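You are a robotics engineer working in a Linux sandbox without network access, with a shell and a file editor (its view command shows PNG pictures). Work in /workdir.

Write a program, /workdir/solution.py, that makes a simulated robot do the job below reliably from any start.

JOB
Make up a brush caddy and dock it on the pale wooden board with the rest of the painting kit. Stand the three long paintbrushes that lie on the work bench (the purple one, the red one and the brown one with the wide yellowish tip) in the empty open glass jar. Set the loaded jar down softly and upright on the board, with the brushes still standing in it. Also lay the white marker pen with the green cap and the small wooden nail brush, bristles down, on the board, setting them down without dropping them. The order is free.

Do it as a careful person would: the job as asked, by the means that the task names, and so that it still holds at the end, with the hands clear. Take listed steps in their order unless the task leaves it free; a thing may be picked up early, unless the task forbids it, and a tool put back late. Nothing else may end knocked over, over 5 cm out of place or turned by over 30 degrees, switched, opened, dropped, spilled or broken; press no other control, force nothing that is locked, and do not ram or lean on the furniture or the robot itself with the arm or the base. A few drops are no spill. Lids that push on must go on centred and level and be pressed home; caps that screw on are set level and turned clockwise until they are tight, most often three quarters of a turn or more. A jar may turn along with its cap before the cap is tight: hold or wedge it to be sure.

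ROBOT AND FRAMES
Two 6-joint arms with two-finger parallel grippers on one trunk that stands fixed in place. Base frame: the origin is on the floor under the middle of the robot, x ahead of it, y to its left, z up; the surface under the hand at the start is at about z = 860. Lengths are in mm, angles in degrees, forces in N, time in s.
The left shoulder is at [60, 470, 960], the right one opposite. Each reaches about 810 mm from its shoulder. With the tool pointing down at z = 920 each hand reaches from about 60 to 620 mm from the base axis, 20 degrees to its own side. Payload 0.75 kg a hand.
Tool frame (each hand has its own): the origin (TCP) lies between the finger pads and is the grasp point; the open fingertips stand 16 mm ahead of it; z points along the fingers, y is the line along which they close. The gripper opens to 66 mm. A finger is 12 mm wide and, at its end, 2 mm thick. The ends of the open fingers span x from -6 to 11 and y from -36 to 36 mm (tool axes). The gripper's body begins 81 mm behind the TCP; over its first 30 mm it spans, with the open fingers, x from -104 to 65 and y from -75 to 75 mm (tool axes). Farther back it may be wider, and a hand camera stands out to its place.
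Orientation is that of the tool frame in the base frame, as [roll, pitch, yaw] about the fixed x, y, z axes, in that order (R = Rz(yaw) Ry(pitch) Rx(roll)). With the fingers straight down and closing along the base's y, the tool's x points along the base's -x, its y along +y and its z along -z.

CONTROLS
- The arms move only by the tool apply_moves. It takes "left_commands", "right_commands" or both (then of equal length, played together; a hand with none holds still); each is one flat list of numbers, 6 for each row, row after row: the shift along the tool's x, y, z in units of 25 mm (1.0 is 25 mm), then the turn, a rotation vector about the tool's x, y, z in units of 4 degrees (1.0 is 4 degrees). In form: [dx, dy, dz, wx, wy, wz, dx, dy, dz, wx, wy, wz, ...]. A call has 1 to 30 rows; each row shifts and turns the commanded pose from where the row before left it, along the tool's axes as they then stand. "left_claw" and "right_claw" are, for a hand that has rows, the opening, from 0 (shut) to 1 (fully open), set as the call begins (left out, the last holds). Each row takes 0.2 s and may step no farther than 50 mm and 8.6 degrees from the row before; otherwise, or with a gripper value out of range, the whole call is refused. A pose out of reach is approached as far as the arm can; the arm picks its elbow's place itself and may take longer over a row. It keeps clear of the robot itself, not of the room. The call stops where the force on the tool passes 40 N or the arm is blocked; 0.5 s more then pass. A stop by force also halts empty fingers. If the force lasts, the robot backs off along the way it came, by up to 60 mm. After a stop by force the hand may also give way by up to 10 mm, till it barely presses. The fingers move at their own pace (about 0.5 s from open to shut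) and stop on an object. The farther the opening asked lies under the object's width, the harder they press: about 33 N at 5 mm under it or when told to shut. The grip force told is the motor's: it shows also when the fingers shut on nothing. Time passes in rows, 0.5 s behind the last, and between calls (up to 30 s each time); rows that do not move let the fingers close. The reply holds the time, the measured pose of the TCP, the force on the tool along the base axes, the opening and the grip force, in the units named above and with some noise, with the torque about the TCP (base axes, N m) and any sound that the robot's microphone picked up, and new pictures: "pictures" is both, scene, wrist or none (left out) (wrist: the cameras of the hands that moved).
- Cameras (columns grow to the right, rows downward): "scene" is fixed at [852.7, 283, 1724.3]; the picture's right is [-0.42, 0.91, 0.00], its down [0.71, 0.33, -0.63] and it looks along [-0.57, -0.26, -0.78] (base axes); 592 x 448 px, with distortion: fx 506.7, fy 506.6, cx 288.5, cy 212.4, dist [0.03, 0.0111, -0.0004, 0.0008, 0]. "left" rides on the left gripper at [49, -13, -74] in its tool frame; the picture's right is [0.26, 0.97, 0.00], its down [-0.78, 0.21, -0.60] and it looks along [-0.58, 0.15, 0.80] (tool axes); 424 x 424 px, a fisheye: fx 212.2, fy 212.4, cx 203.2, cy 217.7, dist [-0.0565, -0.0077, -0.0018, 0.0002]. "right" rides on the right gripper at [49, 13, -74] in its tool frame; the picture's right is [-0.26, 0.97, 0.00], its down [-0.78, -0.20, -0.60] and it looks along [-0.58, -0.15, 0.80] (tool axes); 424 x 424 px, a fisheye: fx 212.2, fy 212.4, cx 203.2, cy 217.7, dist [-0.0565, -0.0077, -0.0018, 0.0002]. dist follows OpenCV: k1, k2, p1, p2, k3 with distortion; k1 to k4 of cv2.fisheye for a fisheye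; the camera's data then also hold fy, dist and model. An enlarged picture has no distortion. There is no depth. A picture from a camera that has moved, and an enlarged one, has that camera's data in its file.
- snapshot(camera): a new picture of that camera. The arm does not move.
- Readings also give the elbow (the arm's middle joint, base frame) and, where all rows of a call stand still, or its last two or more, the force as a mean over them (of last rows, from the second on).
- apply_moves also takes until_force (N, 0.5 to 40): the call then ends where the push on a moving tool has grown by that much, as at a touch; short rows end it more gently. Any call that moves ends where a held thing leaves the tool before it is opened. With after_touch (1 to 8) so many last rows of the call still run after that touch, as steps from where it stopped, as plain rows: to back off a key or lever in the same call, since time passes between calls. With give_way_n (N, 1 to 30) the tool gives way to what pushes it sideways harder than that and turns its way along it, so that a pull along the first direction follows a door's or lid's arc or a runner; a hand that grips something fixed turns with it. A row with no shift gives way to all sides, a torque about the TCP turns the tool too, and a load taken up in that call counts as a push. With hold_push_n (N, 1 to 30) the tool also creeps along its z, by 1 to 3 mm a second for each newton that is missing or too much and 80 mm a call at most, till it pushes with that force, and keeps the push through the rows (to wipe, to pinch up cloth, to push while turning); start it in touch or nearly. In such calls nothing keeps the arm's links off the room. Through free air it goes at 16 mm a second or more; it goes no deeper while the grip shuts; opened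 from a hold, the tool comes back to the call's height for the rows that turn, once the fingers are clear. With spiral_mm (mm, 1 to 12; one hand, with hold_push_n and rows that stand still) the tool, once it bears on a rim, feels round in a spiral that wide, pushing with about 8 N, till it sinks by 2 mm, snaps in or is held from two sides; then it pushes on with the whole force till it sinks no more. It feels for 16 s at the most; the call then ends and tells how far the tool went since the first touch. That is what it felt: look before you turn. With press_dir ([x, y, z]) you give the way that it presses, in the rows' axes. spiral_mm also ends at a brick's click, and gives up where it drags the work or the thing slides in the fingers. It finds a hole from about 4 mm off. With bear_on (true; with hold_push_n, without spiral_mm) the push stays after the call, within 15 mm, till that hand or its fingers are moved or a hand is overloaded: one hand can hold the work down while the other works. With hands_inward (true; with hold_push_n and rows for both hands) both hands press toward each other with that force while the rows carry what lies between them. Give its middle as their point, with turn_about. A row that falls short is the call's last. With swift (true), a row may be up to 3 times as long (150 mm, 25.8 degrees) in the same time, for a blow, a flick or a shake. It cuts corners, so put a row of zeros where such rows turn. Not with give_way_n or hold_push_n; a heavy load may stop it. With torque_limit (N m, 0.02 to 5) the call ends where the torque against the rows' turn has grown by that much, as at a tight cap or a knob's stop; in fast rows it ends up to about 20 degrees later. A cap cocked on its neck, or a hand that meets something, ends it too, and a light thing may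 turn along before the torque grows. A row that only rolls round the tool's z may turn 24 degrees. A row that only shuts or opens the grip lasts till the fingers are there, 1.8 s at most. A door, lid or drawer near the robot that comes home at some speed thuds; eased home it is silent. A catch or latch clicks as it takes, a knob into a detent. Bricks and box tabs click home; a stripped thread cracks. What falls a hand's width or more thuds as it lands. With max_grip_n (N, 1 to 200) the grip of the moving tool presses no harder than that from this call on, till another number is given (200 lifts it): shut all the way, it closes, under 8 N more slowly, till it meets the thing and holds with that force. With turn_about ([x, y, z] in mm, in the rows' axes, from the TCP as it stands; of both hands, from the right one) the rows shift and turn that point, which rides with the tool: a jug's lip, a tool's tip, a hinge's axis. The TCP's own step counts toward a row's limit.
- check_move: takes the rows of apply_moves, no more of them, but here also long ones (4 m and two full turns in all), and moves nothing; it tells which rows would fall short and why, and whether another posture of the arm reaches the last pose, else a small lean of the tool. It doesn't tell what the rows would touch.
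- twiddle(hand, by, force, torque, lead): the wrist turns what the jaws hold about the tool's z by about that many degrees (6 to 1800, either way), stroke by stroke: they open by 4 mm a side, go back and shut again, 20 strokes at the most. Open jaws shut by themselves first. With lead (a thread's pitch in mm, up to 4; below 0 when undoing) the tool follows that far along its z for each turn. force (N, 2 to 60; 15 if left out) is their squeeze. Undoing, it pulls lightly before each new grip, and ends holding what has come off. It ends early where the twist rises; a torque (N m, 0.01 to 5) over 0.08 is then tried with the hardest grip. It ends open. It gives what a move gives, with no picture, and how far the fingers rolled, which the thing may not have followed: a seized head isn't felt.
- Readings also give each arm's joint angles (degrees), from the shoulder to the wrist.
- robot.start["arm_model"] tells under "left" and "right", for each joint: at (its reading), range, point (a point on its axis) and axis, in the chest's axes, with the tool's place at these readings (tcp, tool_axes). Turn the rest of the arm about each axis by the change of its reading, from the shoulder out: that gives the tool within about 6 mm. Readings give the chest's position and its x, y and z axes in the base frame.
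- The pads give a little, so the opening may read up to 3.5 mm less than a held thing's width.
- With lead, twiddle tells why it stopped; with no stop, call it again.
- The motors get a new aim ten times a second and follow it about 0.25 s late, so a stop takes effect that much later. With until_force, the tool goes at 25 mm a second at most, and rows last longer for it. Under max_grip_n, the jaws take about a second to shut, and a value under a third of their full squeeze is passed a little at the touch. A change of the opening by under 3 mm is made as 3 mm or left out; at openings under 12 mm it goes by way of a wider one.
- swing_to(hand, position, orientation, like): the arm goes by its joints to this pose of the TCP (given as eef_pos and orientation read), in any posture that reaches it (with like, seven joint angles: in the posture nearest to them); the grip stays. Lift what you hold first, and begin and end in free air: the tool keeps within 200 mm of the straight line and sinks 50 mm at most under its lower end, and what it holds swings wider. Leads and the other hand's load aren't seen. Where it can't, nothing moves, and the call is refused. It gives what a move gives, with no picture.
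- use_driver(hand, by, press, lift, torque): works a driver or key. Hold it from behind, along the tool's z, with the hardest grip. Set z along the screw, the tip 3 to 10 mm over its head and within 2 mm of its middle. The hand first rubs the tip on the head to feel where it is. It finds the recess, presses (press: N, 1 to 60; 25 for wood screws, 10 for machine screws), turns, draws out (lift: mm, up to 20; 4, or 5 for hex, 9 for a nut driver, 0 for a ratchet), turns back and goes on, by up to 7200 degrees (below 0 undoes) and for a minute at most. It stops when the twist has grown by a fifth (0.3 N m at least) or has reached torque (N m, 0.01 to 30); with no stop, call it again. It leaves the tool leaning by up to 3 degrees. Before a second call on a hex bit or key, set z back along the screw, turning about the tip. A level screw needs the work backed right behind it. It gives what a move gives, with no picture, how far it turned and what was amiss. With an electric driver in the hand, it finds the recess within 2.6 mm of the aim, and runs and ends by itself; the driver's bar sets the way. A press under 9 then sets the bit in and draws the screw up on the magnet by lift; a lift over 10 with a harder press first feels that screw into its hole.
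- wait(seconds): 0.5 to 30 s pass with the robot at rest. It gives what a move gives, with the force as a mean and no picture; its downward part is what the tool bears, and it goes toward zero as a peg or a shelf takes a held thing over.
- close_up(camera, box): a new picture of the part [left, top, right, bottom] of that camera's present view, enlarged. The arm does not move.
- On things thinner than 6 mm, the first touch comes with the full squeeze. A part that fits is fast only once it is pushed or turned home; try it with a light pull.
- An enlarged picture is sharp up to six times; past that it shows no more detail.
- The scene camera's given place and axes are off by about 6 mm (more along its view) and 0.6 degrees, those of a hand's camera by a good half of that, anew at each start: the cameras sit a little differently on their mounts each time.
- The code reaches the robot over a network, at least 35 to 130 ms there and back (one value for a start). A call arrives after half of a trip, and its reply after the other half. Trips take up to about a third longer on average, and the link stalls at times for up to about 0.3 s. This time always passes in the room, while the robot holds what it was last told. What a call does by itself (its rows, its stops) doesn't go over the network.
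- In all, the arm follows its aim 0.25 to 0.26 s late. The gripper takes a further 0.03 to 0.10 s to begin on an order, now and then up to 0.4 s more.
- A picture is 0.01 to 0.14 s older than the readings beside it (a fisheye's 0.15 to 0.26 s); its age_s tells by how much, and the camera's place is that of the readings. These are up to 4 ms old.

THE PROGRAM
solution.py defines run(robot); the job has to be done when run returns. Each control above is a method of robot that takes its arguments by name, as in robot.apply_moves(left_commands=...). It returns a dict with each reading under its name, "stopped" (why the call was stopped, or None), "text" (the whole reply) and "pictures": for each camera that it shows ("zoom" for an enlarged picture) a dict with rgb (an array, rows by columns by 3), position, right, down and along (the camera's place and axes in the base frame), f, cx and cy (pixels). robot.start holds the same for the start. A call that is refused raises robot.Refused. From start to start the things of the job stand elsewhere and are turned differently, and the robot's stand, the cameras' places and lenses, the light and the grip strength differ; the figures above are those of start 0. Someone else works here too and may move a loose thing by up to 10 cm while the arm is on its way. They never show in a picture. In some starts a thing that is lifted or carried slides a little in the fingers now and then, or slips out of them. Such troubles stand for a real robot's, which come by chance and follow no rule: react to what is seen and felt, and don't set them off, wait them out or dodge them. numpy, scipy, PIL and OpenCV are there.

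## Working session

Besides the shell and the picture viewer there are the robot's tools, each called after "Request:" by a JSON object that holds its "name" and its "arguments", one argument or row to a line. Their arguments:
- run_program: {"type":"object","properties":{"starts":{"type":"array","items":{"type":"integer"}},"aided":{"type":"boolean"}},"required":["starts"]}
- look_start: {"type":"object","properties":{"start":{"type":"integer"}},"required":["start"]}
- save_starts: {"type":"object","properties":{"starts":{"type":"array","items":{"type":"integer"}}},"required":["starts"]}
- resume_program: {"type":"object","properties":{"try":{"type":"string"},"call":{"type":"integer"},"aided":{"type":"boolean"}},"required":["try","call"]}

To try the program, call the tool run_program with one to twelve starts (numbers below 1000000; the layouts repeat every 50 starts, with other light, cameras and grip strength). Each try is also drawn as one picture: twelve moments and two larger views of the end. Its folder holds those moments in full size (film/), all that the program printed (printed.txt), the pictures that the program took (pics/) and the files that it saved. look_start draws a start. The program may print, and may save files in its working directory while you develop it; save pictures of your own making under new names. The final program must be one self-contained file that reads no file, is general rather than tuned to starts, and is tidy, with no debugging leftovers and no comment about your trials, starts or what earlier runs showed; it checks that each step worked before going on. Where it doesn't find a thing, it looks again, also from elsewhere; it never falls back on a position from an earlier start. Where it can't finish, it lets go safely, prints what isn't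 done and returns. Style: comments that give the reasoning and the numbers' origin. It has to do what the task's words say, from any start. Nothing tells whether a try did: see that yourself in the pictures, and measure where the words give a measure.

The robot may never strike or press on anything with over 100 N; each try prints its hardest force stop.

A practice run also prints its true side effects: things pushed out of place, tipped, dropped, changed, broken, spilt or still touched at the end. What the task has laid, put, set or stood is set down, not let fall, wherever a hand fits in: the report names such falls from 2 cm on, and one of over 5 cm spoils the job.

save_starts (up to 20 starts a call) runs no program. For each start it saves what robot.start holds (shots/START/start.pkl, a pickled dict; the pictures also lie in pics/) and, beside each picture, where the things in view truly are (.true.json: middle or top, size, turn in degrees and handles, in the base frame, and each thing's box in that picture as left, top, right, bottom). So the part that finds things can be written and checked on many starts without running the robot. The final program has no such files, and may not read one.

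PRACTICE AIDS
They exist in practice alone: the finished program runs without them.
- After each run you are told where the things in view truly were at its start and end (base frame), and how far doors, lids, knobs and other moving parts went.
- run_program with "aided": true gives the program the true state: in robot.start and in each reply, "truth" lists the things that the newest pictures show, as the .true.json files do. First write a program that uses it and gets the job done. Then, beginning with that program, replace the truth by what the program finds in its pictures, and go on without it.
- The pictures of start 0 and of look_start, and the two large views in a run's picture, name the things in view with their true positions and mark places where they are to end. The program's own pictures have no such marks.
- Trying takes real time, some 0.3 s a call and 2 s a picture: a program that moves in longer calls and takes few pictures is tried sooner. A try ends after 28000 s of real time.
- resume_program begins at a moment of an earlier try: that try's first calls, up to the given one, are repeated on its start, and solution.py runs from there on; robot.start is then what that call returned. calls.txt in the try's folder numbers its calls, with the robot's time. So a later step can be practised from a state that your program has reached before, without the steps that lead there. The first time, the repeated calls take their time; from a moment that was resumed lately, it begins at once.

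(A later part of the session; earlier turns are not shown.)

```bash
cd /workdir && cat dev/p2_vision.py
```

```text
# -------------------------------------------------------------------- things

BENCH_Z = 860.0
BOARD_HEIGHT, JAR_HEIGHT = 18.0, 86.0
JAR_RADIUS, RIM_RADIUS, MOUTH_RADIUS = 33.5, 28.0, 23.0


def rod(*stations):
    """Outline from (distance along the thing, width) pairs."""
    s = np.array(stations, float)
    return np.vstack([s * [1, 0.5], s[::-1] * [1, -0.5]])


def slab(length, width, corner):
    """Outline of a rectangle with rounded corners."""
    a = np.radians(np.concatenate([np.linspace(k, k + 90, 5) for k in (0, 90, 180, 270)]))
    signs = np.repeat([[1, 1], [-1, 1], [-1, -1], [1, -1]], 5, axis=0)
    return signs * [length / 2 - corner, width / 2 - corner] + corner * np.column_stack([np.cos(a), np.sin(a)])


def circle(radius):
    return slab(2 * radius, 2 * radius, radius)


# Shapes in mm, measured in rectified close-ups; +x runs to the bristles or to the cap.
# cue: the map it shows in. level: height of the outline that is matched, above its support.
# enough: the score that confirms it. hue: (R - G, B - G) of a handle, in logs, against the bench.
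# grip: the point that the fingers take, `ahead` of the TCP; it is `width` thick, and they come `gap` apart.
HANDLE = dict(cue="thin", level=5, height=10, enough=0.6, ahead=11, width=9, gap=34)
THINGS = {
    "board": dict(cue="wood", level=BOARD_HEIGHT, height=BOARD_HEIGHT, enough=0.35, outline=slab(180, 130, 1)),
    "jar": dict(cue="glass", level=JAR_HEIGHT - 1, height=JAR_HEIGHT, enough=0.45, outline=circle(JAR_RADIUS),
                grip=(0, 0, 81), ahead=7, width=58, gap=66),
    "nail brush": dict(cue="wood", level=32, height=34, enough=0.5, outline=slab(95, 36, 12),
                       grip=(0, 0, 25), ahead=7, width=36, gap=62),
    "marker": dict(cue="green", level=9, height=18, enough=0.45, outline=rod((-67.5, 18), (67.5, 18)),
                   grip=(2, 0, 9), ahead=7, width=18, gap=42),
    "purple brush": dict(HANDLE, grip=(20, 0, 5), hue=(0.22, 0.17), outline=rod(
        (-103, 3.5), (-45, 9), (-10, 10), (45, 9.5), (83, 14), (103, 16))),
    "red brush": dict(HANDLE, grip=(26, 0, 5), hue=(0.56, 0.1), outline=rod(
        (-97, 2.5), (-45, 7), (0, 9.5), (50, 9), (82, 13), (97, 14))),
    "brown brush": dict(HANDLE, grip=(18, 0, 5), hue=(0.22, -0.25), outline=rod(
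        (-99.5, 3), (-35, 9.5), (30, 9.5), (66, 14), (90, 22), (99.5, 18))),
}
BRUSHES = ["purple brush", "red brush", "brown brush"]


class Sighting:
    """Where a thing was seen: `p` is the point of its support under its middle."""

    def __init__(self, name, p, yaw=0.0, score=0.0):
        self.name, self.p, self.yaw, self.score = name, np.asarray(p, float), float(yaw), float(score)

    def place(self, points):
        """Points of the thing's own frame in the base frame."""
        points = np.atleast_2d(np.asarray(points, float))
        return self.p + points @ turn(UP, self.yaw)[:, :points.shape[1]].T

    def body(self, margin=0.0):
        """Corners of the prism that holds the thing, `margin` wider all round."""
        outline = THINGS[self.name]["outline"]
        foot = self.place(outline + margin * np.sign(outline))
        return np.vstack([foot, foot + UP * THINGS[self.name]["height"]])

    def contour(self):
        """Points whose hull is the thing as it shows against a plain ground."""
        if self.name == "jar":
            return np.vstack(jar_bodies(self.p))
        outline = THINGS[self.name]["outline"]
        if self.name == "marker":       # a cylinder
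            a = np.radians(np.arange(0, 360, 30))
            return self.place([(x, 9 * np.cos(b), 9 + 9 * np.sin(b)) for x in outline[:2, 0] for b in a])
        # The nail brush's wood ends 16 mm above the bench, where its bristles begin.
        heights = (16, 32) if self.name == "nail brush" else (0, THINGS[self.name]["height"])
        return np.vstack([self.place(outline) + UP * height for height in heights])

    def ring(self, height, scale=1.0):
        """Points about 5 mm apart along the outline, `height` above the support."""
        corners = THINGS[self.name]["outline"] * scale
        corners = np.vstack([corners, corners[:1]])
        run = np.append(0, np.cumsum(np.linalg.norm(np.diff(corners, axis=0), axis=1)))
        steps = np.arange(0, run[-1], 5)
        return self.place(np.column_stack([np.interp(steps, run, c) for c in corners.T])) + UP * height

    def surface(self):
        """Points on the thing's sides and top."""
        top = THINGS[self.name]["height"]
        return np.vstack([self.ring(z) for z in np.arange(top, 0, -15)] + [self.ring(top, s) for s in (0.3, 0.65)])

    def inset(self, points):
        """How far the outermost of the points lies inside this thing's rectangle, seen from above."""
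        own = (np.atleast_2d(points) - self.p) @ turn(UP, self.yaw)
        return (THINGS[self.name]["outline"].max(0) - np.abs(own[:, :2])).min()


# -------------------------------------------------------------------- seeing

UNSURE = 0.35       # a point out of sight speaks neither for a thing nor against it


def ramp(values, low, high):
    return np.clip((values - low) / (high - low), 0, 1).astype(np.float32)


def disc(pixels):
    size = int(round(pixels)) | 1
    return cv2.getStructuringElement(cv2.MORPH_ELLIPSE, (size, size))


def filled(shape, outlines):
    """Outlines (in pixels) drawn into a 0/1 image."""
    image = np.zeros(shape, np.uint8)
    for outline in outlines:
        cv2.fillPoly(image, [np.round(np.asarray(outline) * 16).astype(np.int32)], 1, shift=4)
    return image


def hull(points):
    return cv2.convexHull(np.asarray(points, np.float32))[:, 0]


class View:
    """A picture with its camera. `hidden` are convex bodies that block the view."""

    def __init__(self, picture, hidden=()):
        self.camera = picture
        self.position = np.asarray(picture["position"], float)
        self.axes = np.column_stack([picture[k] for k in ("right", "down", "along")])
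        self.rgb = np.asarray(picture["rgb"], np.float32)
        shape = self.rgb.shape[:2]
        self.clear = 1 - filled(shape, [hull(self.project(body)) for body in hidden])
        if picture.get("model") == "fisheye":
            # The lens draws a circle as wide as the picture; the corners stay black.
            v, u = np.indices(shape)
            self.clear[np.hypot(u - shape[1] / 2, v - shape[0] / 2) > shape[0] / 2 - 5] = 0
        self.white = np.ones(3, np.float32)
        colours, seen = self.sample(self.grid(np.array([430, 0, BENCH_Z]), (220, 600), 5))
        if seen.sum() > 20:
            # The pale blue bench is the brightest thing in blue; wood has two thirds of that.
            blue = colours[..., 2]
            self.white = np.median(colours[seen & (blue > 0.85 * np.percentile(blue[seen], 97))], axis=0)

    def without(self, bodies):
        """The same view with more bodies blocking it."""
        view = copy.copy(self)
        view.clear = self.clear & ~filled(self.clear.shape, [hull(self.project(body)) for body in bodies])
        return view

    def project(self, points):
        c = self.camera
        x, y, z = np.moveaxis((np.asarray(points, float) - self.position) @ self.axes, -1, 0)
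        if c.get("model") == "fisheye":
            k, r = c["dist"], np.hypot(x, y) + 1e-9
            t = np.minimum(np.arctan2(r, z), 1.5)
            scale = t * (1 + k[0] * t**2 + k[1] * t**4 + k[2] * t**6 + k[3] * t**8) / r
            x, y = x * scale, y * scale
        else:
            x, y = x / np.maximum(z, 1), y / np.maximum(z, 1)
            if c.get("dist") is not None:
                k, r2 = c["dist"], np.minimum(x * x + y * y, 2)
                scale = 1 + k[0] * r2 + k[1] * r2**2 + k[4] * r2**3
                x, y = (x * scale + 2 * k[2] * x * y + k[3] * (r2 + 2 * x * x),
                        y * scale + k[2] * (r2 + 2 * y * y) + 2 * k[3] * x * y)
        return np.stack([c["cx"] + c["f"] * x, c["cy"] + c.get("fy", c["f"]) * y], -1)

    @staticmethod
    def grid(centre, half, mm, axes=np.eye(3)):
        """Points of a plane about `centre`: columns along axes[:, 0], rows along axes[:, 1]."""
        nu, nv = (int(round(h / mm)) for h in half)
        v, u = np.mgrid[-nv:nv + 1, -nu:nu + 1] * float(mm)
        return centre + u[..., None] * axes[:, 0] + v[..., None] * axes[:, 1]

    def sample(self, points, mm=0.0):
        """Colours (1 is the bench's) at a grid of points, and which of the points are in sight."""
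        at = np.clip(self.project(points), -5, 2000).astype(np.float32)
        rgb = self.rgb
        middle = points[points.shape[0] // 2, points.shape[1] // 2]
        pixels = mm * self.camera["f"] / np.linalg.norm(middle - self.position)
        if pixels > 1.5:                # a coarse grid would skip thin lines
            rgb = cv2.GaussianBlur(rgb, (0, 0), 0.35 * pixels)
        colours = cv2.remap(rgb, at[..., 0], at[..., 1], cv2.INTER_LINEAR, borderMode=cv2.BORDER_REPLICATE)
        seen = cv2.remap(self.clear, at[..., 0], at[..., 1], cv2.INTER_NEAREST) > 0
        return (colours + 4) / self.white, seen

    def cast(self, points, through, normal=UP):
        """Where the camera's rays through the points meet a plane."""
        rays = np.asarray(points, float) - self.position
        return self.position + rays * ((through - self.position) @ normal / (rays @ normal))[..., None]


def surroundings(colours, pixels):
    """The colours with every dark feature narrower than `pixels` painted over."""
    smooth = cv2.GaussianBlur(colours, (0, 0), 0.8)
    return cv2.morphologyEx(smooth, cv2.MORPH_CLOSE, np.ones((int(pixels) | 1,) * 2, np.uint8))


def cue_map(cue, view, points, mm):
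    """How much each point of a grid looks like a kind of thing: 0 to 1, UNSURE where it can't be told."""
    colours, seen = view.sample(points, mm)
    r, g, b = np.moveaxis(np.log(colours), -1, 0)
    if cue == "thin":       # brushes keep under 0.6 of the light in some channel, shadows over 0.85
        backdrop = surroundings(colours, 28 / mm)
        likeness, sure = ramp((colours / backdrop).min(-1), 0.85, 0.6), backdrop[..., 1] > 0.45
    elif cue == "green":
        likeness, sure = ramp(g - np.maximum(r, b), 0.06, 0.22), True
    elif cue == "wood":     # where the picture is overexposed, wood keeps only a fifth of its colour
        gain = 1 + 4 * ramp(view.white.min(), 250, 258) * ramp(g, -0.1, -0.03)
        likeness = ramp((r - b) * gain, 0.12, 0.3) * ramp((g - b) * gain, 0.05, 0.15)
        # Dark wood may be a side in the shade or the floor beyond the bench.
        likeness, sure = likeness * (1 - (1 - UNSURE) * ramp(r, -0.45, -0.7)), True
    elif cue == "lines":    # the edges of glass refract into lines a millimetre wide
        grey = np.clip(128 + 70 * g, 0, 255).astype(np.uint8)
        fine = np.abs(grey / 70 - cv2.medianBlur(grey, int(4 / mm) | 1) / 70)
        likeness, sure = ramp(cv2.GaussianBlur(fine, (0, 0), 0.8 / mm), 0.02, 0.1), True
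    else:                   # seen through the glass, the bench is a neutral grey, 0.5 to 0.75 as bright
        likeness = (ramp((colours / surroundings(colours, 100 / mm)).mean(-1), 0.92, 0.72)
                    * ramp(g, -1.3, -0.95) * ramp(colours.max(-1) / colours.min(-1), 1.4, 1.2))
        sure = True
    return np.where(seen & sure, likeness, UNSURE).astype(np.float32)


def edge_field(image, faint):
    """Edges as vectors at twice their angle, so that it doesn't matter which side is the brighter.

    Their length nears 1 where the slope per pixel is well over `faint`."""
    down, right = np.gradient(cv2.GaussianBlur(image.astype(np.float32), (0, 0), 1), axis=(0, 1))
    slope = np.atleast_3d(right + 1j * down)
    field = (slope**2).sum(-1) / ((np.abs(slope)**2).sum(-1) + faint**2)
    return np.dstack([field.real, field.imag]).astype(np.float32)


def edge_map(view, points, mm):
    """The sharp edges on a grid of points; shadows and wood grain change by under 0.03 a mm."""
    colours, seen = view.sample(points, mm)
    return edge_field(np.log(colours + 0.05), 0.06 * mm) * seen[..., None]


def change_map(view, before, points):
    """How much a grid of points differs from an earlier view, the hand's soft shadows aside."""
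    (now, seen), (then, seen_then) = view.sample(points), before.sample(points)
    change = cv2.GaussianBlur(np.log((now + 0.05) / (then + 0.05)), (0, 0), 1)
    # A shadow dims all colours alike, by a fifth at most.
    likeness = np.maximum(ramp(np.abs(change).max(-1), 0.18, 0.4), ramp(np.ptp(change, axis=-1), 0.1, 0.25))
    # The dark hand and handles don't show against what was dark before.
    likeness = np.where(then[..., 1] < 0.45, np.maximum(likeness, UNSURE), likeness)
    return np.where(seen & seen_then, likeness, UNSURE).astype(np.float32)


class Sheet:
    """A sheet through `centre`, on which bodies are drawn as the camera sees them. It is level unless given axes."""

    def __init__(self, view, centre, size, mm, axes=np.eye(3)):
        self.view, self.centre, self.mm, self.half, self.axes = view, centre, mm, int(size / mm), axes

    def draw(self, *bodies, convex=True):
        outlines = [(self.view.cast(body, self.centre, self.axes[:, 2]) - self.centre) @ self.axes[:, :2] / self.mm + self.half
                    for body in bodies]
        return filled((2 * self.half + 1,) * 2, map(hull, outlines) if convex else outlines)

    def stencil(self, parts, body, beyond=None):
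        """Weights that sum to 1 over the parts and to -1 over a 7 mm band round them, off the body."""
        band = cv2.dilate(np.max(parts, axis=0), disc(17 / self.mm)) & ~body
        gaps = [band] if beyond is None else [band, beyond]
        weights = sum(sign * m / max(m.sum(), 1) / len(masks)
                      for sign, masks in ((1.0, parts), (-1.0, gaps)) for m in masks)
        return self.cropped(weights)

    def outline(self, body):
        """Weights for an edge map along a drawn body's outline."""
        field = edge_field(body, 0.25)
        return self.cropped(field / max(np.linalg.norm(field, axis=-1).sum(), 1))

    def cropped(self, weights):
        dv, du = np.abs(np.argwhere(weights)[:, :2] - self.half).max(0, initial=1)
        return weights[self.half - dv:self.half + dv + 1, self.half - du:self.half + du + 1].astype(np.float32)

    def scores(self, stencils, reach, cue_of):
        """The best score, and the stencil that gave it, for each shift within `reach` (x, y in mm)."""
        reach = np.round(np.broadcast_to(reach, 2) / self.mm).astype(int)
        half = reach + np.max([s.shape[1::-1] for s in stencils], axis=0) // 2
        cue = cue_of(View.grid(self.centre, half * self.mm, self.mm, self.axes))
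        scores = []
        for weights in stencils:
            v, u = (np.array(cue.shape[:2]) - weights.shape[:2]) // 2 - reach[::-1]
            scores.append(cv2.matchTemplate(cue[v:cue.shape[0] - v, u:cue.shape[1] - u], weights, cv2.TM_CCORR))
        return np.max(scores, axis=0), np.argmax(scores, axis=0)

    def peak(self, scores):
        """The index of the best score and the shift that it stands for."""
        v, u = np.unravel_index(scores.argmax(), scores.shape)
        return (v, u), self.axes[:, :2] @ [u - scores.shape[1] // 2, v - scores.shape[0] // 2] * self.mm


def jar_bodies(foot):
    """The jar's neck and its belly."""
    def rings(*layers):
        return np.vstack([Sighting("jar", foot + UP * z).place(circle(radius)) for radius, z in layers])

    return rings((RIM_RADIUS, JAR_HEIGHT - 1), (RIM_RADIUS, 66)), rings((RIM_RADIUS, 69), (33, 56), (33, 8), (29.5, 1))


def wood_on_wood(thing):
    """The nail brush has the board's colour; there only its outline shows."""
    return thing.name == "nail brush" and thing.p[2] > BENCH_Z


def stencil_of(sheet, thing):
    """The stencil of a thing of the job at a supposed place."""
    outline, level = THINGS[thing.name]["outline"], THINGS[thing.name]["level"]

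    def layer(height, shape=outline):
        return thing.place(shape) + UP * height

    def piece(first, last):
        return sheet.draw(layer(level), convex=False) & sheet.draw(layer(level, rod((first, 30), (last, 30))))

    if thing.name in BRUSHES:   # weighted by length, not by area, or the slender end would hardly count
        body = cv2.dilate(sheet.draw(layer(1), layer(5), layer(9), convex=False), disc(3 / sheet.mm))
        return sheet.stencil([piece(u, u + 35) for u in range(-105, 105, 35)], body)
    if thing.name == "marker":  # its green cap and its green plug
        parts = [piece(22, 68), piece(-68, -57)]
        return sheet.stencil(parts, parts[0] | parts[1])
    if thing.name == "jar":     # greyest at its foot
        body = sheet.draw(*jar_bodies(thing.p))
        return sheet.stencil([sheet.draw(layer(3, circle(30))), body], body)
    body = sheet.draw(thing.contour())
    if wood_on_wood(thing):
        return 1.5 * sheet.outline(body)    # its edges are faint: a true match gets two thirds
    return sheet.stencil([body & ~cv2.erode(body, disc(24 / sheet.mm))], body)


def scan(view, name, near, reach, yaws, mm, count=1):
    """The best matches of a thing within `reach` (x, y in mm) of `near`, at the given yaws."""
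    kind = THINGS[name]
    sheet = Sheet(view, near + UP * kind["level"], 1.25 * kind["outline"].max() + 1.5 * kind["level"] + 15, mm)
    stencils = [stencil_of(sheet, Sighting(name, near, yaw)) for yaw in yaws]
    if wood_on_wood(Sighting(name, near)):
        scores, which = sheet.scores(stencils, reach, lambda points: edge_map(view, points, mm))
    else:
        scores, which = sheet.scores(stencils, reach, lambda points: cue_map(kind["cue"], view, points, mm))
    found = []
    for _ in range(count):
        at, shift = sheet.peak(scores)
        found.append(Sighting(name, near + shift, yaws[which[at]], scores[at]))
        # Rule out this match, and the same streak matched farther along itself.
        zone = rod((-150, 22), (150, 22)) if name in BRUSHES else circle(35)
        gone = (found[-1].place(zone) - near)[:, :2] / mm + np.array(scores.shape[::-1]) // 2
        scores[filled(scores.shape, [gone]) > 0] = -1
    return found


def fit_rim(view, jar, reach):
    """The jar fitted in a close-up, by the fine lines of its rim and outline."""
    sheet = Sheet(view, jar.p + UP * (JAR_HEIGHT - 1), 150, 0.7)
    body = sheet.draw(*jar_bodies(jar.p))
    outer, inner = (sheet.draw(jar.place(circle(r)) + UP * (JAR_HEIGHT - 1)) for r in (RIM_RADIUS, MOUTH_RADIUS))
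    stencil = sheet.stencil([outer & ~inner, body & ~cv2.erode(body, disc(6 / sheet.mm))], body)
    scores, _ = sheet.scores([stencil], reach, lambda points: cue_map("lines", view, points, sheet.mm))
    at, shift = sheet.peak(scores)
    return Sighting("jar", jar.p + shift, 0, scores[at])


def fit_tip(view, before, tip, axis, reach):
    """How far a hanging brush's tip appears from `tip`, at that height, and the score of the match."""
    sheet = Sheet(view, tip, 130, 0.7)
    stencils = []
    for swing in range(-15, 16, 5):
        along = turn(unit(view.position - tip), swing) @ axis
        axes = np.array([along, unit(np.cross(along, view.position - tip))])
        point, shaft, body, beyond = (sheet.draw(tip + rod(*stations) @ axes) for stations in (
            [(1, 1.5), (20, 2)], [(20, 2), (60, 4)], [(-2, 6), (60, 13), (85, 14)], [(-22, 3), (-3, 3)]))
        stencils.append(sheet.stencil([point, shaft], body, beyond))
    scores, _ = sheet.scores(stencils, reach, lambda points: change_map(view, before, points))
    at, shift = sheet.peak(scores)
    return shift, scores[at]


def fit_fingers(view, before, p, R, gap, reach):
    """How far the open fingers appear from where they are read, at their height, and the score."""
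    sheet = Sheet(view, p + R[:, 2] * FINGER_TIP, 200, 0.7)
    pieces = [sheet.draw(p + body @ R.T) for body in finger_bodies(gap)]
    stencil = sheet.stencil([pieces[k] for k in FINGER_ENDS], np.max(pieces, axis=0))
    scores, _ = sheet.scores([stencil], reach, lambda points: change_map(view, before, points))
    at, shift = sheet.peak(scores)
    return shift, scores[at]


def fit_jar(view, jar, ray, reach):
    """The jar fitted from the side by a hand camera, anywhere along `ray` and up to `reach` off it."""
    ahead = unit(at_height(jar.p - view.position, 0))
    sheet = Sheet(view, jar.p + UP * 40, 120, 0.8, np.column_stack([np.cross(UP, ahead), UP, ahead]))
    neck = jar.p + UP * 80
    stencils, poses = [], list(product(range(-26, 27, 2), (-4, 0, 4)))
    for along, roll in poses:       # the hand may be rolled by some degrees more than it reads
        bodies = (neck + ray * along + (body - neck) @ turn(ahead, roll).T for body in jar_bodies(jar.p))
        stencils.append(sheet.outline(sheet.draw(*bodies)))
    scores, which = sheet.scores(stencils, reach, lambda points: edge_map(view, points, sheet.mm))
    at, shift = sheet.peak(scores)
    return Sighting("jar", jar.p + ray * poses[which[at]][0] + shift, 0, scores[at])


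def strip(view, brush):
    """Colours and cue on a strip along a brush, in 1 mm steps: 25 rows across it, 191 columns along."""
    points = view.grid(brush.p + UP * 5, (125, 30), 1, turn(UP, brush.yaw))
    return view.sample(points)[0][18:-18, 30:-30], cue_map("thin", view, points, 1)[18:-18, 30:-30]


def refine(view, rough, reach=8, swing=4, mm=1.0):
    """A rough sighting fitted more closely. A brush is also tried end for end."""
    yaws = rough.yaw + np.linspace(-swing, swing, 2 * int(swing) + 1)
    if rough.name not in BRUSHES:
        return scan(view, rough.name, rough.p, reach, yaws, mm)[0]
    fits = [scan(view, rough.name, rough.p, reach, yaws + flip, mm)[0] for flip in (0, 180)]
    for fit in fits:        # the head is the wider end; a pencil has no wider end
        cue = strip(view, fit)[1]
        fit.score += 0.4 * (cue[:, -30:].mean() - cue[:, :30].mean()) - hue_error(view, fit)
    return max(fits, key=lambda fit: fit.score)


def hue_error(view, brush):
    """How badly the colour of a streak's handle suits the brush that it is taken for."""
    colours, cue = (a[10:15, 40:130] for a in strip(view, brush))
    if np.sum(cue > 0.5) < 20:
        return 1.0
    r, g, b = np.log(colours[cue > 0.5].mean(0))
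    hue = np.array([r - g, b - g]) / max(-g, 0.3)       # per unit of darkness, so that blur doesn't matter
    errors = {name: np.linalg.norm(hue - THINGS[name]["hue"]) for name in BRUSHES}
    # Light and camera shift a hue by up to 0.2; the three handles lie 0.35 or more apart.
    return max(errors[brush.name] - 0.2, 0) + errors[brush.name] - min(errors.values())


# The part of the bench that the two arms cover: its middle and its half sizes.
WORK_MIDDLE, WORK_HALF = np.array([430.0, 0.0, BENCH_Z]), (260, 540)


def candidates(view, name):
    """The likeliest places of a thing anywhere on the bench, the best first."""
    if name in BRUSHES:         # a coarse match may lie far along the streak
        rough = scan(view, name, WORK_MIDDLE, WORK_HALF, np.arange(0, 360, 4), 2.5, count=6)
        fits = [refine(view, streak, reach=45, swing=3, mm=1.5) for streak in rough]
    else:
        yaws = {"jar": [0], "marker": np.arange(0, 360, 6)}.get(name, np.arange(0, 180, 8))
        rough = scan(view, name, WORK_MIDDLE, WORK_HALF, yaws, 2.5, count=3)
        fits = [refine(view, thing, swing=0 if name == "jar" else 6, mm=1.5) for thing in rough]
    return sorted(fits, key=lambda fit: -fit.score)[:3]


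def clutter(view):
    """Points that may lie inside something tall: columns that hide the bench all the way from its level up.

    Nearer than x = 300 the bench may end. The pigment jars, the tallest things, are 115 mm high."""
    feet = view.grid(np.array([550.0, 0.0, BENCH_Z]), (250, 650), 10)
    solid, points = True, []
    for height in range(0, 121, 10):
        colours, seen = view.sample(feet + UP * height, 4)
        solid = solid & seen & ((colours.min(-1) < 0.75) | (np.ptp(colours, axis=-1) > 0.15))
        if height in (40, 60, 80, 100, 120):
            points.append(feet[solid] + UP * height)
    return np.vstack(points)
```

```bash
cd /workdir && cat dev/p3_arm.py dev/p4_scene.py
```

```text
# ---------------------------------------------------------------------- arms

class Trouble(Exception):
    """A step did not work; whoever catches this looks again and retries."""


# Friction holds each joint this many degrees short of its command, on the side it
# comes from (half the gap between the two ways of reaching one pose).
JOINT_LAG = np.array([0.18, 1.0, 0.55, 0.2, 0.3, 0.2])
FULL_GAP = 66.0
# The elbow's friction reads as 26 N at the tool at this angle of the elbow, and as 40 N at half of it.
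STRETCHED = 60


class Arm:
    """One arm, moved to poses in the base frame with its joints' lag made up for."""

    def __init__(self, robot, side):
        self.robot, self.side = robot, side
        self.lag = np.zeros(6)          # command minus reading, joint by joint
        self.held = None                # the grasp, while a thing is in the fingers
        self.read(robot.start)

    def read(self, reply):
        self.reply = reply
        self.p = np.array(reply[self.side + "_eef_pos"], float)
        self.R = Rotation.from_euler("xyz", reply[self.side + "_orientation"], degrees=True).as_matrix()
        self.gap = reply[self.side + "_finger_gap"]
        self.q = joints_for(self.side, self.p, self.R)

    def send(self, rows, gap=None, look=None, **options):
        if gap is not None:
            options[self.side + "_claw"] = float(np.clip(gap / FULL_GAP, 0, 1))
        if look:
            options["pictures"] = look
        options[self.side + "_commands"] = [float(v) for row in rows for v in row]
        self.read(self.robot.apply_moves(**options))

    def route(self, start, p, R, step):
        """Joint angles along a straight line of the TCP; None if part of it is out of reach.

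        A wide turn follows the wrist's own joints, which keeps them off their limits."""
        p0, R0 = pose_at(self.side, start)
        end = joints_for(self.side, p, R)
        if end is None:
            return None
        swing = Rotation.from_matrix(R0.T @ R).as_rotvec()
        wide = np.linalg.norm(swing) > 0.4 or abs(end[3] + end[5] - start[3] - start[5]) > 90
        if wide:
            axes = [pose_at(self.side, start + (end - start) * t)[1] for t in np.linspace(0, 1, 9)]
            arc = 8 * max(Rotation.from_matrix(a.T @ b).magnitude() for a, b in zip(axes, axes[1:]))
        else:
            arc = np.linalg.norm(swing)
        # 6.5 of the 8.6 degrees that a row may turn: the rest is for the lag's share.
        count = int(max(1, np.ceil(np.linalg.norm(p - p0) / step), np.ceil(np.degrees(arc) / 6.5)))
        path = []
        for t in np.arange(1, count + 1) / count:
            Rt = (pose_at(self.side, start + (end - start) * t)[1] if wide
                  else R0 @ Rotation.from_rotvec(swing * t).as_matrix())
            q = joints_for(self.side, p0 + (p - p0) * t, Rt)
            if q is None or np.any(q < JOINT_LOW) or np.any(q > JOINT_HIGH):
                return None
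            path.append(q)
        return path

    def follow(self, path, gap=None, look=None, **options):
        """Run through joint angles, each commanded beyond its aim by the joint's lag."""
        start, before, lag = self.q, self.q, self.lag
        p0, R0 = pose_at(self.side, self.q + lag)
        rows = []
        for q in path:
            # A joint that is to move by 0.1 degree or more needs its whole lag ahead of it.
            weight = np.minimum(np.abs(q - before) / 0.1, 1)
            lag = lag * (1 - weight) + JOINT_LAG * np.sign(q - before) * weight
            p1, R1 = pose_at(self.side, q + lag)
            swing = np.degrees(Rotation.from_matrix(R0.T @ R1).as_rotvec())
            parts = int(np.ceil(max(np.linalg.norm(p1 - p0) / 49, np.linalg.norm(swing) / 8.5, 1e-3)))
            for _ in range(parts):
                rows.append(np.concatenate([R0.T @ (p1 - p0) / parts / 25, swing / parts / 4]))
                R0 = R0 @ Rotation.from_rotvec(np.radians(swing) / parts).as_matrix()
            p0, before = p1, q
        if look:
            rows.append(np.zeros(6))    # a hand camera's picture is up to 0.26 s old
        for first in range(0, len(rows), 30):
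            self.send(rows[first:first + 30], gap, look if first + 30 >= len(rows) else None, **options)
            if self.reply["stopped"]:
                self.lag = np.zeros(6)  # a stop takes the command back to where the tool got
                return False
        # A joint that has just travelled sits at the edge of its friction band.
        travelled = np.abs(self.q - start) > 1.5
        self.lag = np.where(travelled, lag, np.clip(path[-1] + lag - self.q, -JOINT_LAG, JOINT_LAG))
        return True

    def path_to(self, p, R, step):
        path = self.route(self.q, np.asarray(p, float), R, step)
        if path is None:
            raise Trouble("the %s hand cannot get to %s" % (self.side, np.round(p)))
        return path

    def go(self, p, R=None, step=35, within=None, **options):
        """Move straight to a pose; with `within`, correct till the reading is that near (mm).

        A stop by force means contact, unless the arm is so stretched that friction may have caused it."""
        R = self.R if R is None else R
        for _ in range(4):
            if self.follow(self.path_to(p, R, step), **options):
                if within is None or np.linalg.norm(self.p - p) < within:
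                    break
            elif self.q[2] > STRETCHED or self.held and not self.holds():
                break
        if self.reply["stopped"]:
            raise Trouble("the %s hand was stopped: %s" % (self.side, self.reply["stopped"]))

    def touch_down(self, lowest):
        """Sink till the tool bears on something; False if it finds nothing above the height `lowest`.

        Friction would trip a stop on force, but a held push discounts it. At 3 N the tool
        creeps by about 7 mm a second, so a call that gains under 2 mm has met the ground."""
        while self.p[2] > lowest:
            height = self.p[2]
            self.send([np.zeros(6)] * 9, hold_push_n=3, press_dir=[float(v) for v in -UP @ self.R])
            if self.reply["stopped"] or self.p[2] > height - 2:
                return True
        return False

    def grip(self, gap, rows=4, **options):
        self.send([np.zeros(6)] * rows, gap, **options)

    def holds(self):
        """Whether the thing that was gripped still keeps the fingers apart."""
        return self.held is not None and self.gap > 0.5 * THINGS[self.held.name]["width"]

    def bodies(self):
        """The hand and its load in the tool frame."""
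        return hand_bodies(self.gap) + ([self.held.load()] if self.held else [])

    def silhouette(self):
        """Bodies in the base frame that cover the whole arm, with 10 mm for its errors."""
        cube = block((-1, 1), (-1, 1), (-1, 1))
        hand = [self.p + (body[:, None] + 10 * cube).reshape(-1, 3) @ self.R.T for body in self.bodies()]
        joints = [SHOULDER[self.side], np.array(self.reply[self.side + "_elbow"]), self.p - WRIST_TO_TCP * self.R[:, 2]]
        return hand + [np.vstack([a + 45 * cube, b + 45 * cube]) for a, b in zip(joints, joints[1:])]

    def view(self):
        """What the hand camera showed at the end of the last move."""
        fingers = [self.p + body @ self.R.T for body in finger_bodies(self.gap)]
        return View(self.reply["pictures"][self.side], fingers)


# --------------------------------------------------------------------- scene

class Scene:
    """What is known of the bench, kept up to date with the fixed camera."""

    def __init__(self, robot, arms):
        self.robot, self.arms = robot, arms
        self.aim = np.eye(3)            # turns the camera's given axes into its true ones
        self.seen = {}                  # name: its last sighting
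        self.standing = {}              # brush in the jar: the way that it leans
        self.overview = View(robot.start["pictures"]["scene"])
        self.untouched = None           # the bench as the first survey showed it
        self.clutter = np.empty((0, 3))

    def view(self, picture):
        return View(dict(picture, **{axis: self.aim @ picture[axis] for axis in ("right", "down", "along")}))

    def snapshot(self):
        return self.unblocked(self.view(self.robot.snapshot(camera="scene")["pictures"]["scene"]))

    def close_up(self, p, radius):
        """An enlarged picture of all that lies within `radius` of a point."""
        size = np.array(self.overview.clear.shape[::-1])
        half = radius * self.overview.camera["f"] / np.linalg.norm(p - self.overview.position) * size / size[1]
        middle = np.clip(self.overview.project(p), half, size - half)
        box = [int(v) for v in (*(middle - half), *(middle + half))]
        return self.view(self.robot.close_up(camera="scene", box=box)["pictures"]["zoom"])

    def jar_close_up(self, jar):
        return self.close_up(jar.p + UP * JAR_HEIGHT, 105)

    def unblocked(self, view):
        return view.without([body for arm in self.arms.values() for body in arm.silhouette()])

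    def apart_from(self, view, name):
        """The view less the known things that could hide `name` or pass for it."""
        hiding = [thing.body(3) for thing in self.seen.values() if thing.name not in (name, "board", "jar")]
        if name != "jar" and "jar" in self.seen:
            hiding += [*jar_bodies(self.seen["jar"].p), *self.fans()]
        if name in BRUSHES and "board" in self.seen:    # a shaded side of the board is a brown streak
            corners = self.seen["board"].place([(90, 65), (-90, 65), (-90, -65), (90, -65)])
            post = block((-3, 3), (-3, 3), (0, BOARD_HEIGHT))
            hiding += [np.vstack([a + post, b + post]) for a, b in zip(corners, np.roll(corners, 1, axis=0))]
        return view.without(hiding)

    def fans(self):
        """Where each standing brush may be. Its tip is at the wall and it rests on the far rim,
        which leans it by 20 to 31 degrees; the next ones may push it round along the rim."""
        rim = self.seen["jar"].p + UP * JAR_HEIGHT
        return [np.array([rim + heading(azimuth + swing) * (17 + s * np.sin(lean)) + UP * s * np.cos(lean)
                          for swing in range(-45, 46, 15) for lean in np.radians([20, 31]) for s in range(0, 116, 15)])
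                for azimuth in self.standing.values()]

    def obstacles(self, *apart):
        """Points on all known things but those named."""
        things = [thing.surface() for thing in self.seen.values() if thing.name not in apart]
        fans = self.fans() if "jar" in self.seen and "standing" not in apart else []
        return np.vstack([np.empty((0, 3)), *things, *fans])

    def on_board(self, name, overhang=np.inf):
        """Whether a thing rests on the board, with no more than `overhang` over its edge."""
        thing, board = self.seen.get(name), self.seen.get("board")
        return bool(thing and board and thing.p[2] > BENCH_Z and board.inset(thing.ring(0)) > -overhang)

    def change(self, view, before, thing):
        """The share of a thing's outline that is in sight and looks different from an earlier view."""
        ring = thing.ring(THINGS[thing.name]["level"], 0.95)[:, None]
        return np.mean(change_map(self.apart_from(view, thing.name), before, ring) > 0.7)

    def changed(self, view, thing):
        return self.change(view, self.overview, thing) > 0.08

    def hidden(self, view, thing):
        """Whether so much of a thing is out of sight that it can't be expected to be recognised."""
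        return self.apart_from(view, thing.name).sample(thing.ring(THINGS[thing.name]["level"])[:, None])[1].mean() < 0.75

    def has_fallen(self, view, brush):
        """Whether a streak is a brush that has left the jar: it is new, and it doesn't start in the jar's mouth."""
        if "jar" in self.seen:
            mouth = self.seen["jar"].p + UP * JAR_HEIGHT
            line = view.cast(brush.place([(x, 0, 5) for x in range(-160, 161, 5)]), mouth)
            if np.linalg.norm(line - mouth, axis=1).min() < MOUTH_RADIUS:
                return False
        return brush.score > 0.55 and self.change(view, self.untouched, brush) > 0.25

    def board_moved(self):
        """Whether what the arm leaves in sight of the board fits clearly better somewhere else.

        With half of it hidden, a shift by 50 mm still makes a difference of 0.15 or more."""
        board, view = self.seen["board"], self.apart_from(self.snapshot(), "board")
        here, anywhere = (scan(view, "board", board.p, reach, [board.yaw], 2)[0].score for reach in (6, 110))
        return anywhere > here + 0.12

    def places_for(self, view, name):
        """Rough sightings of a thing, on the bench or on the board."""
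        view = self.apart_from(view, name)
        if name != "nail brush" or "board" not in self.seen:
            return candidates(view, name)
        board = self.seen["board"]
        on_board = scan(view, name, board.p + UP * BOARD_HEIGHT, 90, np.arange(0, 180, 4), 1.5, count=3)
        return candidates(view.without([board.body(3)]), name) + [fit for fit in on_board if self.changed(view, fit)]

    def inspect(self, rough):
        """A rough sighting checked and fitted in a close-up."""
        name, kind = rough.name, THINGS[rough.name]
        if name != "board" and "board" in self.seen:
            # A thing on the board appears where one on the bench would lie 13 mm farther off.
            raised = self.overview.cast(rough.p + UP * kind["level"], UP * (BENCH_Z + BOARD_HEIGHT + kind["level"]))
            if self.seen["board"].inset(raised) > 0:
                rough = Sighting(name, raised - UP * kind["level"], rough.yaw)
        if name == "jar":
            return fit_rim(self.unblocked(self.jar_close_up(rough)), rough, 28)
        view = self.unblocked(self.close_up(rough.p, kind["outline"].max() + 45))
        return refine(self.apart_from(view, name), rough, reach=20, swing=8)

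    def confirm(self, roughs):
        """Keep the first of the rough sightings that a close-up bears out."""
        for rough in roughs:
            fit = self.inspect(rough)
            if fit.score > THINGS[fit.name]["enough"]:
                self.seen[fit.name] = fit
                return True
        return False

    def survey(self):
        """Look at the whole bench, and find anew each thing whose place looks different.

        Things that can hide others come first, and the brushes that should be standing last."""
        view = self.snapshot()
        carried = [arm.held.name for arm in self.arms.values() if arm.held]
        for name in sorted(THINGS, key=lambda name: name in self.standing):
            last = self.seen.get(name)
            if name in carried or last and (not self.changed(view, last) or self.confirm([last])):
                continue
            roughs = self.places_for(view, name)
            if name in self.standing:   # it is looked for only in case it has fallen out
                roughs = [rough for rough in roughs if self.has_fallen(view, rough)]
            if not self.confirm(roughs) and last and not self.hidden(view, last):
                del self.seen[name]
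        self.overview, self.untouched = view, self.untouched or view
        self.clutter = clutter(self.apart_from(view, None).without([t.body(8) for t in self.seen.values()]))

    def bare_spots(self, around):
        """Points of the bench, up to 270 mm from a point, with nothing but bench for 25 mm all round."""
        points = View.grid(at_height(around, BENCH_Z), (270, 270), 5)
        colours, seen = self.snapshot().sample(points, 5)
        bare = seen & (colours.min(-1) > 0.7) & (np.ptp(colours, axis=-1) < 0.12)
        return points[::6, ::6][cv2.erode(bare.astype(np.uint8), disc(11))[::6, ::6] > 0]
```

```bash
cd /workdir && cat dev/p5_plan.py
```

```text
# ------------------------------------------------------------------ planning

class Solid:
    """Convex bodies that move as one, for measuring how near they come to points."""

    def __init__(self, bodies):
        faces = [np.unique(ConvexHull(body).equations.round(2), axis=0) for body in bodies]
        self.corners, self.faces = np.vstack(bodies), np.vstack(faces)
        self.firsts = np.cumsum([0] + [len(f) for f in faces[:-1]])

    def clearance(self, points, p=0.0, R=np.eye(3)):
        """The least distance (30 at most, below 0 inside) of the points from the bodies at a pose."""
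        own = (points - p) @ R
        own = own[np.all((own > self.corners.min(0) - 30) & (own < self.corners.max(0) + 30), axis=1)]
        if not len(own):
            return 30.0
        beyond = own @ self.faces[:, :3].T + self.faces[:, 3]
        return min(np.maximum.reduceat(beyond, self.firsts, axis=1).min(), 30.0)


class Grasp:
    """A way to hold a thing: the tool's axes and place in the thing's own frame.

    The tool's x points along `azimuth` there; it is leant by `tilt` and rolled about the thing's length."""

    def __init__(self, side, name, azimuth, tilt, roll=0):
        self.side, self.name, self.azimuth, self.tilt, self.roll = side, name, azimuth, tilt, roll
        self.axes = turn([1, 0, 0], roll) @ tool_axes(azimuth, tilt)
        self.place = THINGS[name]["grip"] - self.axes[:, 2] * THINGS[name]["ahead"]

    def rolled(self, roll):
        """The same hold on a round thing, turned about its length."""
        return Grasp(self.side, self.name, self.azimuth, self.tilt, roll)

    def load(self):
        return (Sighting(self.name, np.zeros(3)).body() - self.place) @ self.axes

    def at(self, thing, above=0):
        """The tool's pose with the thing at a sighting, or that much above it."""
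        return thing.place(self.place)[0] + UP * above, turn(UP, thing.yaw) @ self.axes

    def upright(self, tip, azimuth, lean):
        """The tool's pose with a brush on end, its bristles up and leaning away from the hand."""
        R, square = turn(UP, azimuth) @ turn([0, 1, 0], lean - 90), self.rolled(0)
        own_tip = THINGS[self.name]["outline"].min(0)[0], 0, THINGS[self.name]["level"]
        return tip + R @ (square.place - own_tip), R @ square.axes


def cheapest(options):
    """The (cost, choice) pair of least cost."""
    return min(options, key=lambda option: option[0], default=(np.inf, None))


def crowding(room, wanted):
    return max(wanted - room, 0) ** 2 / wanted


# Places on the board (x, y, yaw in its frame) that leave 15 mm or more between the things.
LAYOUT = {"marker": (0, -43, 0), "nail brush": (-43, 23, 142), "jar": (47, 22, 0)}
# Missing toward the edge does less harm than landing on something, by about so many mm.
EDGE_SLACK = {"marker": 2, "nail brush": 11, "jar": 5}
# A brush's way into the jar: its tip's height, how far that is toward the hand, and the lean.
# It ends almost as it will rest, with the tip at the near wall, so that it has no way to fall.
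WAY_IN = [(JAR_HEIGHT + 14, 3, 5), (JAR_HEIGHT - 30, 5, 12), (11, 17, 20)]
HOVER = 60      # from here the hand camera sees a whole brush


class Planner:
    """Chooses hands, grasps, places and routes, by their cost in reach and in room."""

    def __init__(self, scene):
        self.scene = scene

    def cost(self, side, poses, hand, obstacles):
        total = 0.0
        for p, R in poses:
            q = reachable(side, p, R)
            if q is None:
                return np.inf
            # A stretched elbow, a straight wrist or a joint near its end leaves no room for corrections.
            total += (crowding(q[2], STRETCHED) * 1.5 + max(30 - q[4], 0) / 6
                      + np.maximum(12 - np.minimum(q - JOINT_LOW, JOINT_HIGH - q), 0).sum() / 6)
            # One view overrates the clutter's height, so it counts for less than known things.
            total += (crowding(hand.clearance(obstacles, p, R), 22)
                      + crowding(hand.clearance(self.scene.clutter, p, R), 22) / 4)
        return total

    def grasps(self, name):
        """(cost, grasp) for each way to pick a thing up that is within reach."""
        thing, hand = self.scene.seen[name], Solid(hand_bodies(THINGS[name]["gap"]))
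        obstacles = self.scene.obstacles(name, "board" if thing.p[2] > BENCH_Z else None)
        if name == "jar":       # from the robot's side, the hand halfway down so as to stay under the brushes
            azimuths, tilts, best, rolls = range(110, 251, 10), (-35, -45, -55), -45, [0]
        elif name in BRUSHES:   # leant toward the handle, the hand will slope down toward the jar
            azimuths, tilts, best, rolls = [180], range(-20, 26, 5), 15, [0, 10, -10, 20, -20]
        else:
            azimuths, tilts, best = [0, 180], range(-40, 31, 10), 0
            rolls = [0, 15, -15] if name == "marker" else [0]
        for side, azimuth, tilt in product(SHOULDER, azimuths, tilts):
            options = []
            for roll in rolls:
                grasp = Grasp(side, name, azimuth, tilt, roll)
                poses = [grasp.at(thing), self.before_jar(grasp, thing) if name == "jar" else grasp.at(thing, HOVER)]
                options.append((self.cost(side, poses, hand, obstacles) + abs(tilt - best) / 10 + abs(roll) / 5, grasp))
            cost, grasp = cheapest(options)
            if cost < np.inf:
                yield cost, grasp

    @staticmethod
    def before_jar(grasp, jar):
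        """The pose in front of the jar from which the fingers slide level round its neck."""
        p, R = grasp.at(jar)
        return p + 55 * heading(jar.yaw + grasp.azimuth), R

    def setting(self, grasp, spot):
        """(cost, (grasp, spot)) of the best way to set a thing down at a spot, turned as it may be."""
        name = grasp.name
        hand = Solid(hand_bodies(THINGS[name]["width"] + 10))
        obstacles = self.scene.obstacles(name, "board", "standing" if name == "jar" else None)
        options = []
        for swing, roll in product((0, 20, -20, 40, -40) if name == "jar" else (0, 180),
                                   (0, 15, -15, 30, -30) if name == "marker" else [0]):
            hold, turned = grasp.rolled(roll), Sighting(name, spot.p, (0 if name == "jar" else spot.yaw) + swing)
            cost = self.cost(grasp.side, [hold.at(turned), hold.at(turned, 40)], hand, obstacles)
            options.append((cost + abs(roll) / 5 + abs(wrap(swing, 180)) / 40, (hold, turned)))
        return cheapest(options)

    def standing(self, grasp):
        """(cost, azimuth) of the best side from which to stand a brush in the jar."""
        jar, hand = self.scene.seen["jar"], Solid(hand_bodies(24))
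        obstacles = self.scene.obstacles(grasp.name, "standing")
        # Near straight ahead, both hands lean their brushes the same way, clear of the hand that comes next.
        return cheapest((self.cost(grasp.side, [grasp.upright(jar.p + UP * height, azimuth, lean)
                                                for height, lean in ((JAR_HEIGHT + 30, 5), (11, 20))], hand, obstacles)
                         + abs(azimuth) / 25, azimuth) for azimuth in range(-70, 71, 10))

    def gauging_spot(self, grasp, azimuth):
        """A bare spot near the jar on which the held brush can be stood on end, or None."""
        jar, hand = self.scene.seen["jar"], Solid(hand_bodies(10) + [grasp.rolled(0).load()])
        obstacles, options = self.scene.obstacles(grasp.name), []
        for spot in self.scene.bare_spots(jar.p):
            # Near the jar the arm errs alike; 130 mm off, the jar can't have been pushed there meanwhile.
            distance = np.linalg.norm(spot - jar.p)
            if distance > 130:
                poses = [grasp.upright(spot + UP * height, azimuth, WAY_IN[0][2]) for height in (-20, 30)]
                options.append((self.cost(grasp.side, poses, hand, obstacles) + distance / 40, spot))
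        cost, spot = cheapest(options)
        return spot if cost < 25 else None

    def best_grasp(self, name, spot=None):
        """(cost, grasp) for picking a thing up and bringing it to its place."""
        best = np.inf, None
        for cost, grasp in sorted(self.grasps(name), key=lambda option: option[0]):
            if cost < best[0]:
                onward = self.standing(grasp) if name in BRUSHES else self.setting(grasp, spot)
                best = cheapest([best, (cost + onward[0], grasp)])
        return best

    def cost_after_docking(self, name, spots):
        """What moving a thing would cost if the jar stood on the board already."""
        later = copy.copy(self.scene)
        later.seen = dict(later.seen, jar=Sighting("jar", spots["jar"].p))
        return Planner(later).best_grasp(name, spots.get(name))[0]

    def spots(self, mirror):
        """The layout on the board as it lies now, mirrored along its length and its width by two signs."""
        board = self.scene.seen["board"]
        return {name: Sighting(name, board.place(np.multiply((x, y), mirror))[0] + UP * BOARD_HEIGHT,
                               board.yaw + yaw * mirror[0] * mirror[1]) for name, (x, y, yaw) in LAYOUT.items()}

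    def layout(self):
        """The spots that agree with what is on the board, and of those the ones that are easiest to reach."""
        seen, options = self.scene.seen, []
        laid = [name for name in LAYOUT if self.scene.on_board(name)]
        for mirror in product((1, -1), repeat=2):
            spots = self.spots(mirror)
            cost = sum(np.linalg.norm(seen[name].p - spots[name].p) for name in laid)
            if len(laid) < 2:   # the board may overhang the near edge of the bench, so the heavy jar goes far from that
                cost += -spots["jar"].p[0] / 15 + sum(min(self.best_grasp(name, spots[name])[0], 50)
                                                      for name in LAYOUT if name in seen and name not in laid)
            options.append((cost, spots))
        return cheapest(options)[1]

    def roomiest(self, name, spots):
        """(room, spot): a thing's spot, shifted to where the others leave it the most room."""
        scene, spot = self.scene, spots[name]
        others = [scene.seen[other] if scene.on_board(other) else spots[other] for other in LAYOUT if other != name]
        points = np.vstack([other.ring(5) for other in others])
        solid, ring, options = Solid([spot.body()]), spot.ring(0), []
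        for shift in View.grid(np.zeros(3), (24, 24), 2).reshape(-1, 3):
            inset = scene.seen["board"].inset(ring + shift)
            room = min(solid.clearance(points, shift), inset + EDGE_SLACK[name] * (inset > 1))
            options.append((np.linalg.norm(shift) / 20 - room, (room, Sighting(name, spot.p + shift, spot.yaw))))
        return cheapest(options)[1]

    def in_the_way(self, laid, spots):
        """If too little room is left for a thing that is still to come, the laid one that is farthest off its spot."""
        if laid and any(self.roomiest(name, spots)[0] < 8 for name in LAYOUT if not self.scene.on_board(name)):
            return max(laid, key=lambda name: np.linalg.norm(self.scene.seen[name].p - spots[name].p))
        return None

    def route(self, arm, p, R):
        """Poses on the lowest way to a pose that keeps the hand and its load clear of everything."""
        name = arm.held and arm.held.name
        solid = Solid(arm.bodies())
        obstacles = self.scene.obstacles(name)
        wanted = 16 if name == "jar" else 28        # the lower the jar is carried, the less a slip can harm it
        if joints_for(arm.side, p, R) is None:
            raise Trouble("the %s hand cannot reach %s" % (arm.side, np.round(p)))
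        options = []
        for rise, pull in product((0, 20, 40, 70, 110, 160, 220), (0, 80)):
            level = min(arm.p[2], p[2]) + rise
            stops = [(self.raised(arm.side, at, axes, level, pull), axes) for at, axes in ((arm.p, arm.R), (p, R))]
            stops.append((p, R))
            path = [arm.q]
            for at, axes in stops:
                leg = arm.route(path[-1], at, axes, 15)
                if leg is None:
                    break
                path += leg
            else:
                cost = len(path) / 10 + pull / 40
                for at, axes in (pose_at(arm.side, q) for q in path):
                    lowest = at[2] + (solid.corners @ axes[2]).min() - BENCH_Z
                    cost += (crowding(min(solid.clearance(obstacles, at, axes), lowest), wanted)
                             + crowding(solid.clearance(self.scene.clutter, at, axes), wanted) / 4)
                options.append((cost, stops))
        if not options:
            raise Trouble("the %s hand has no way to %s" % (arm.side, np.round(p)))
        return cheapest(options)[1]

    @staticmethod
    def raised(side, p, R, level, pull):
        """A point over p at the level, drawn toward the shoulder by `pull` and as far as reach demands."""
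        inward = unit(at_height(SHOULDER[side] - p, 0))
        for extra in range(0, 200, 10):
            point = at_height(p, max(p[2], level)) + inward * (pull + extra)
            q = reachable(side, point, R)
            if q is not None and q[2] > min(45, joints_for(side, p, R)[2] - 2):
                return point
        return at_height(p, max(p[2], level))
```

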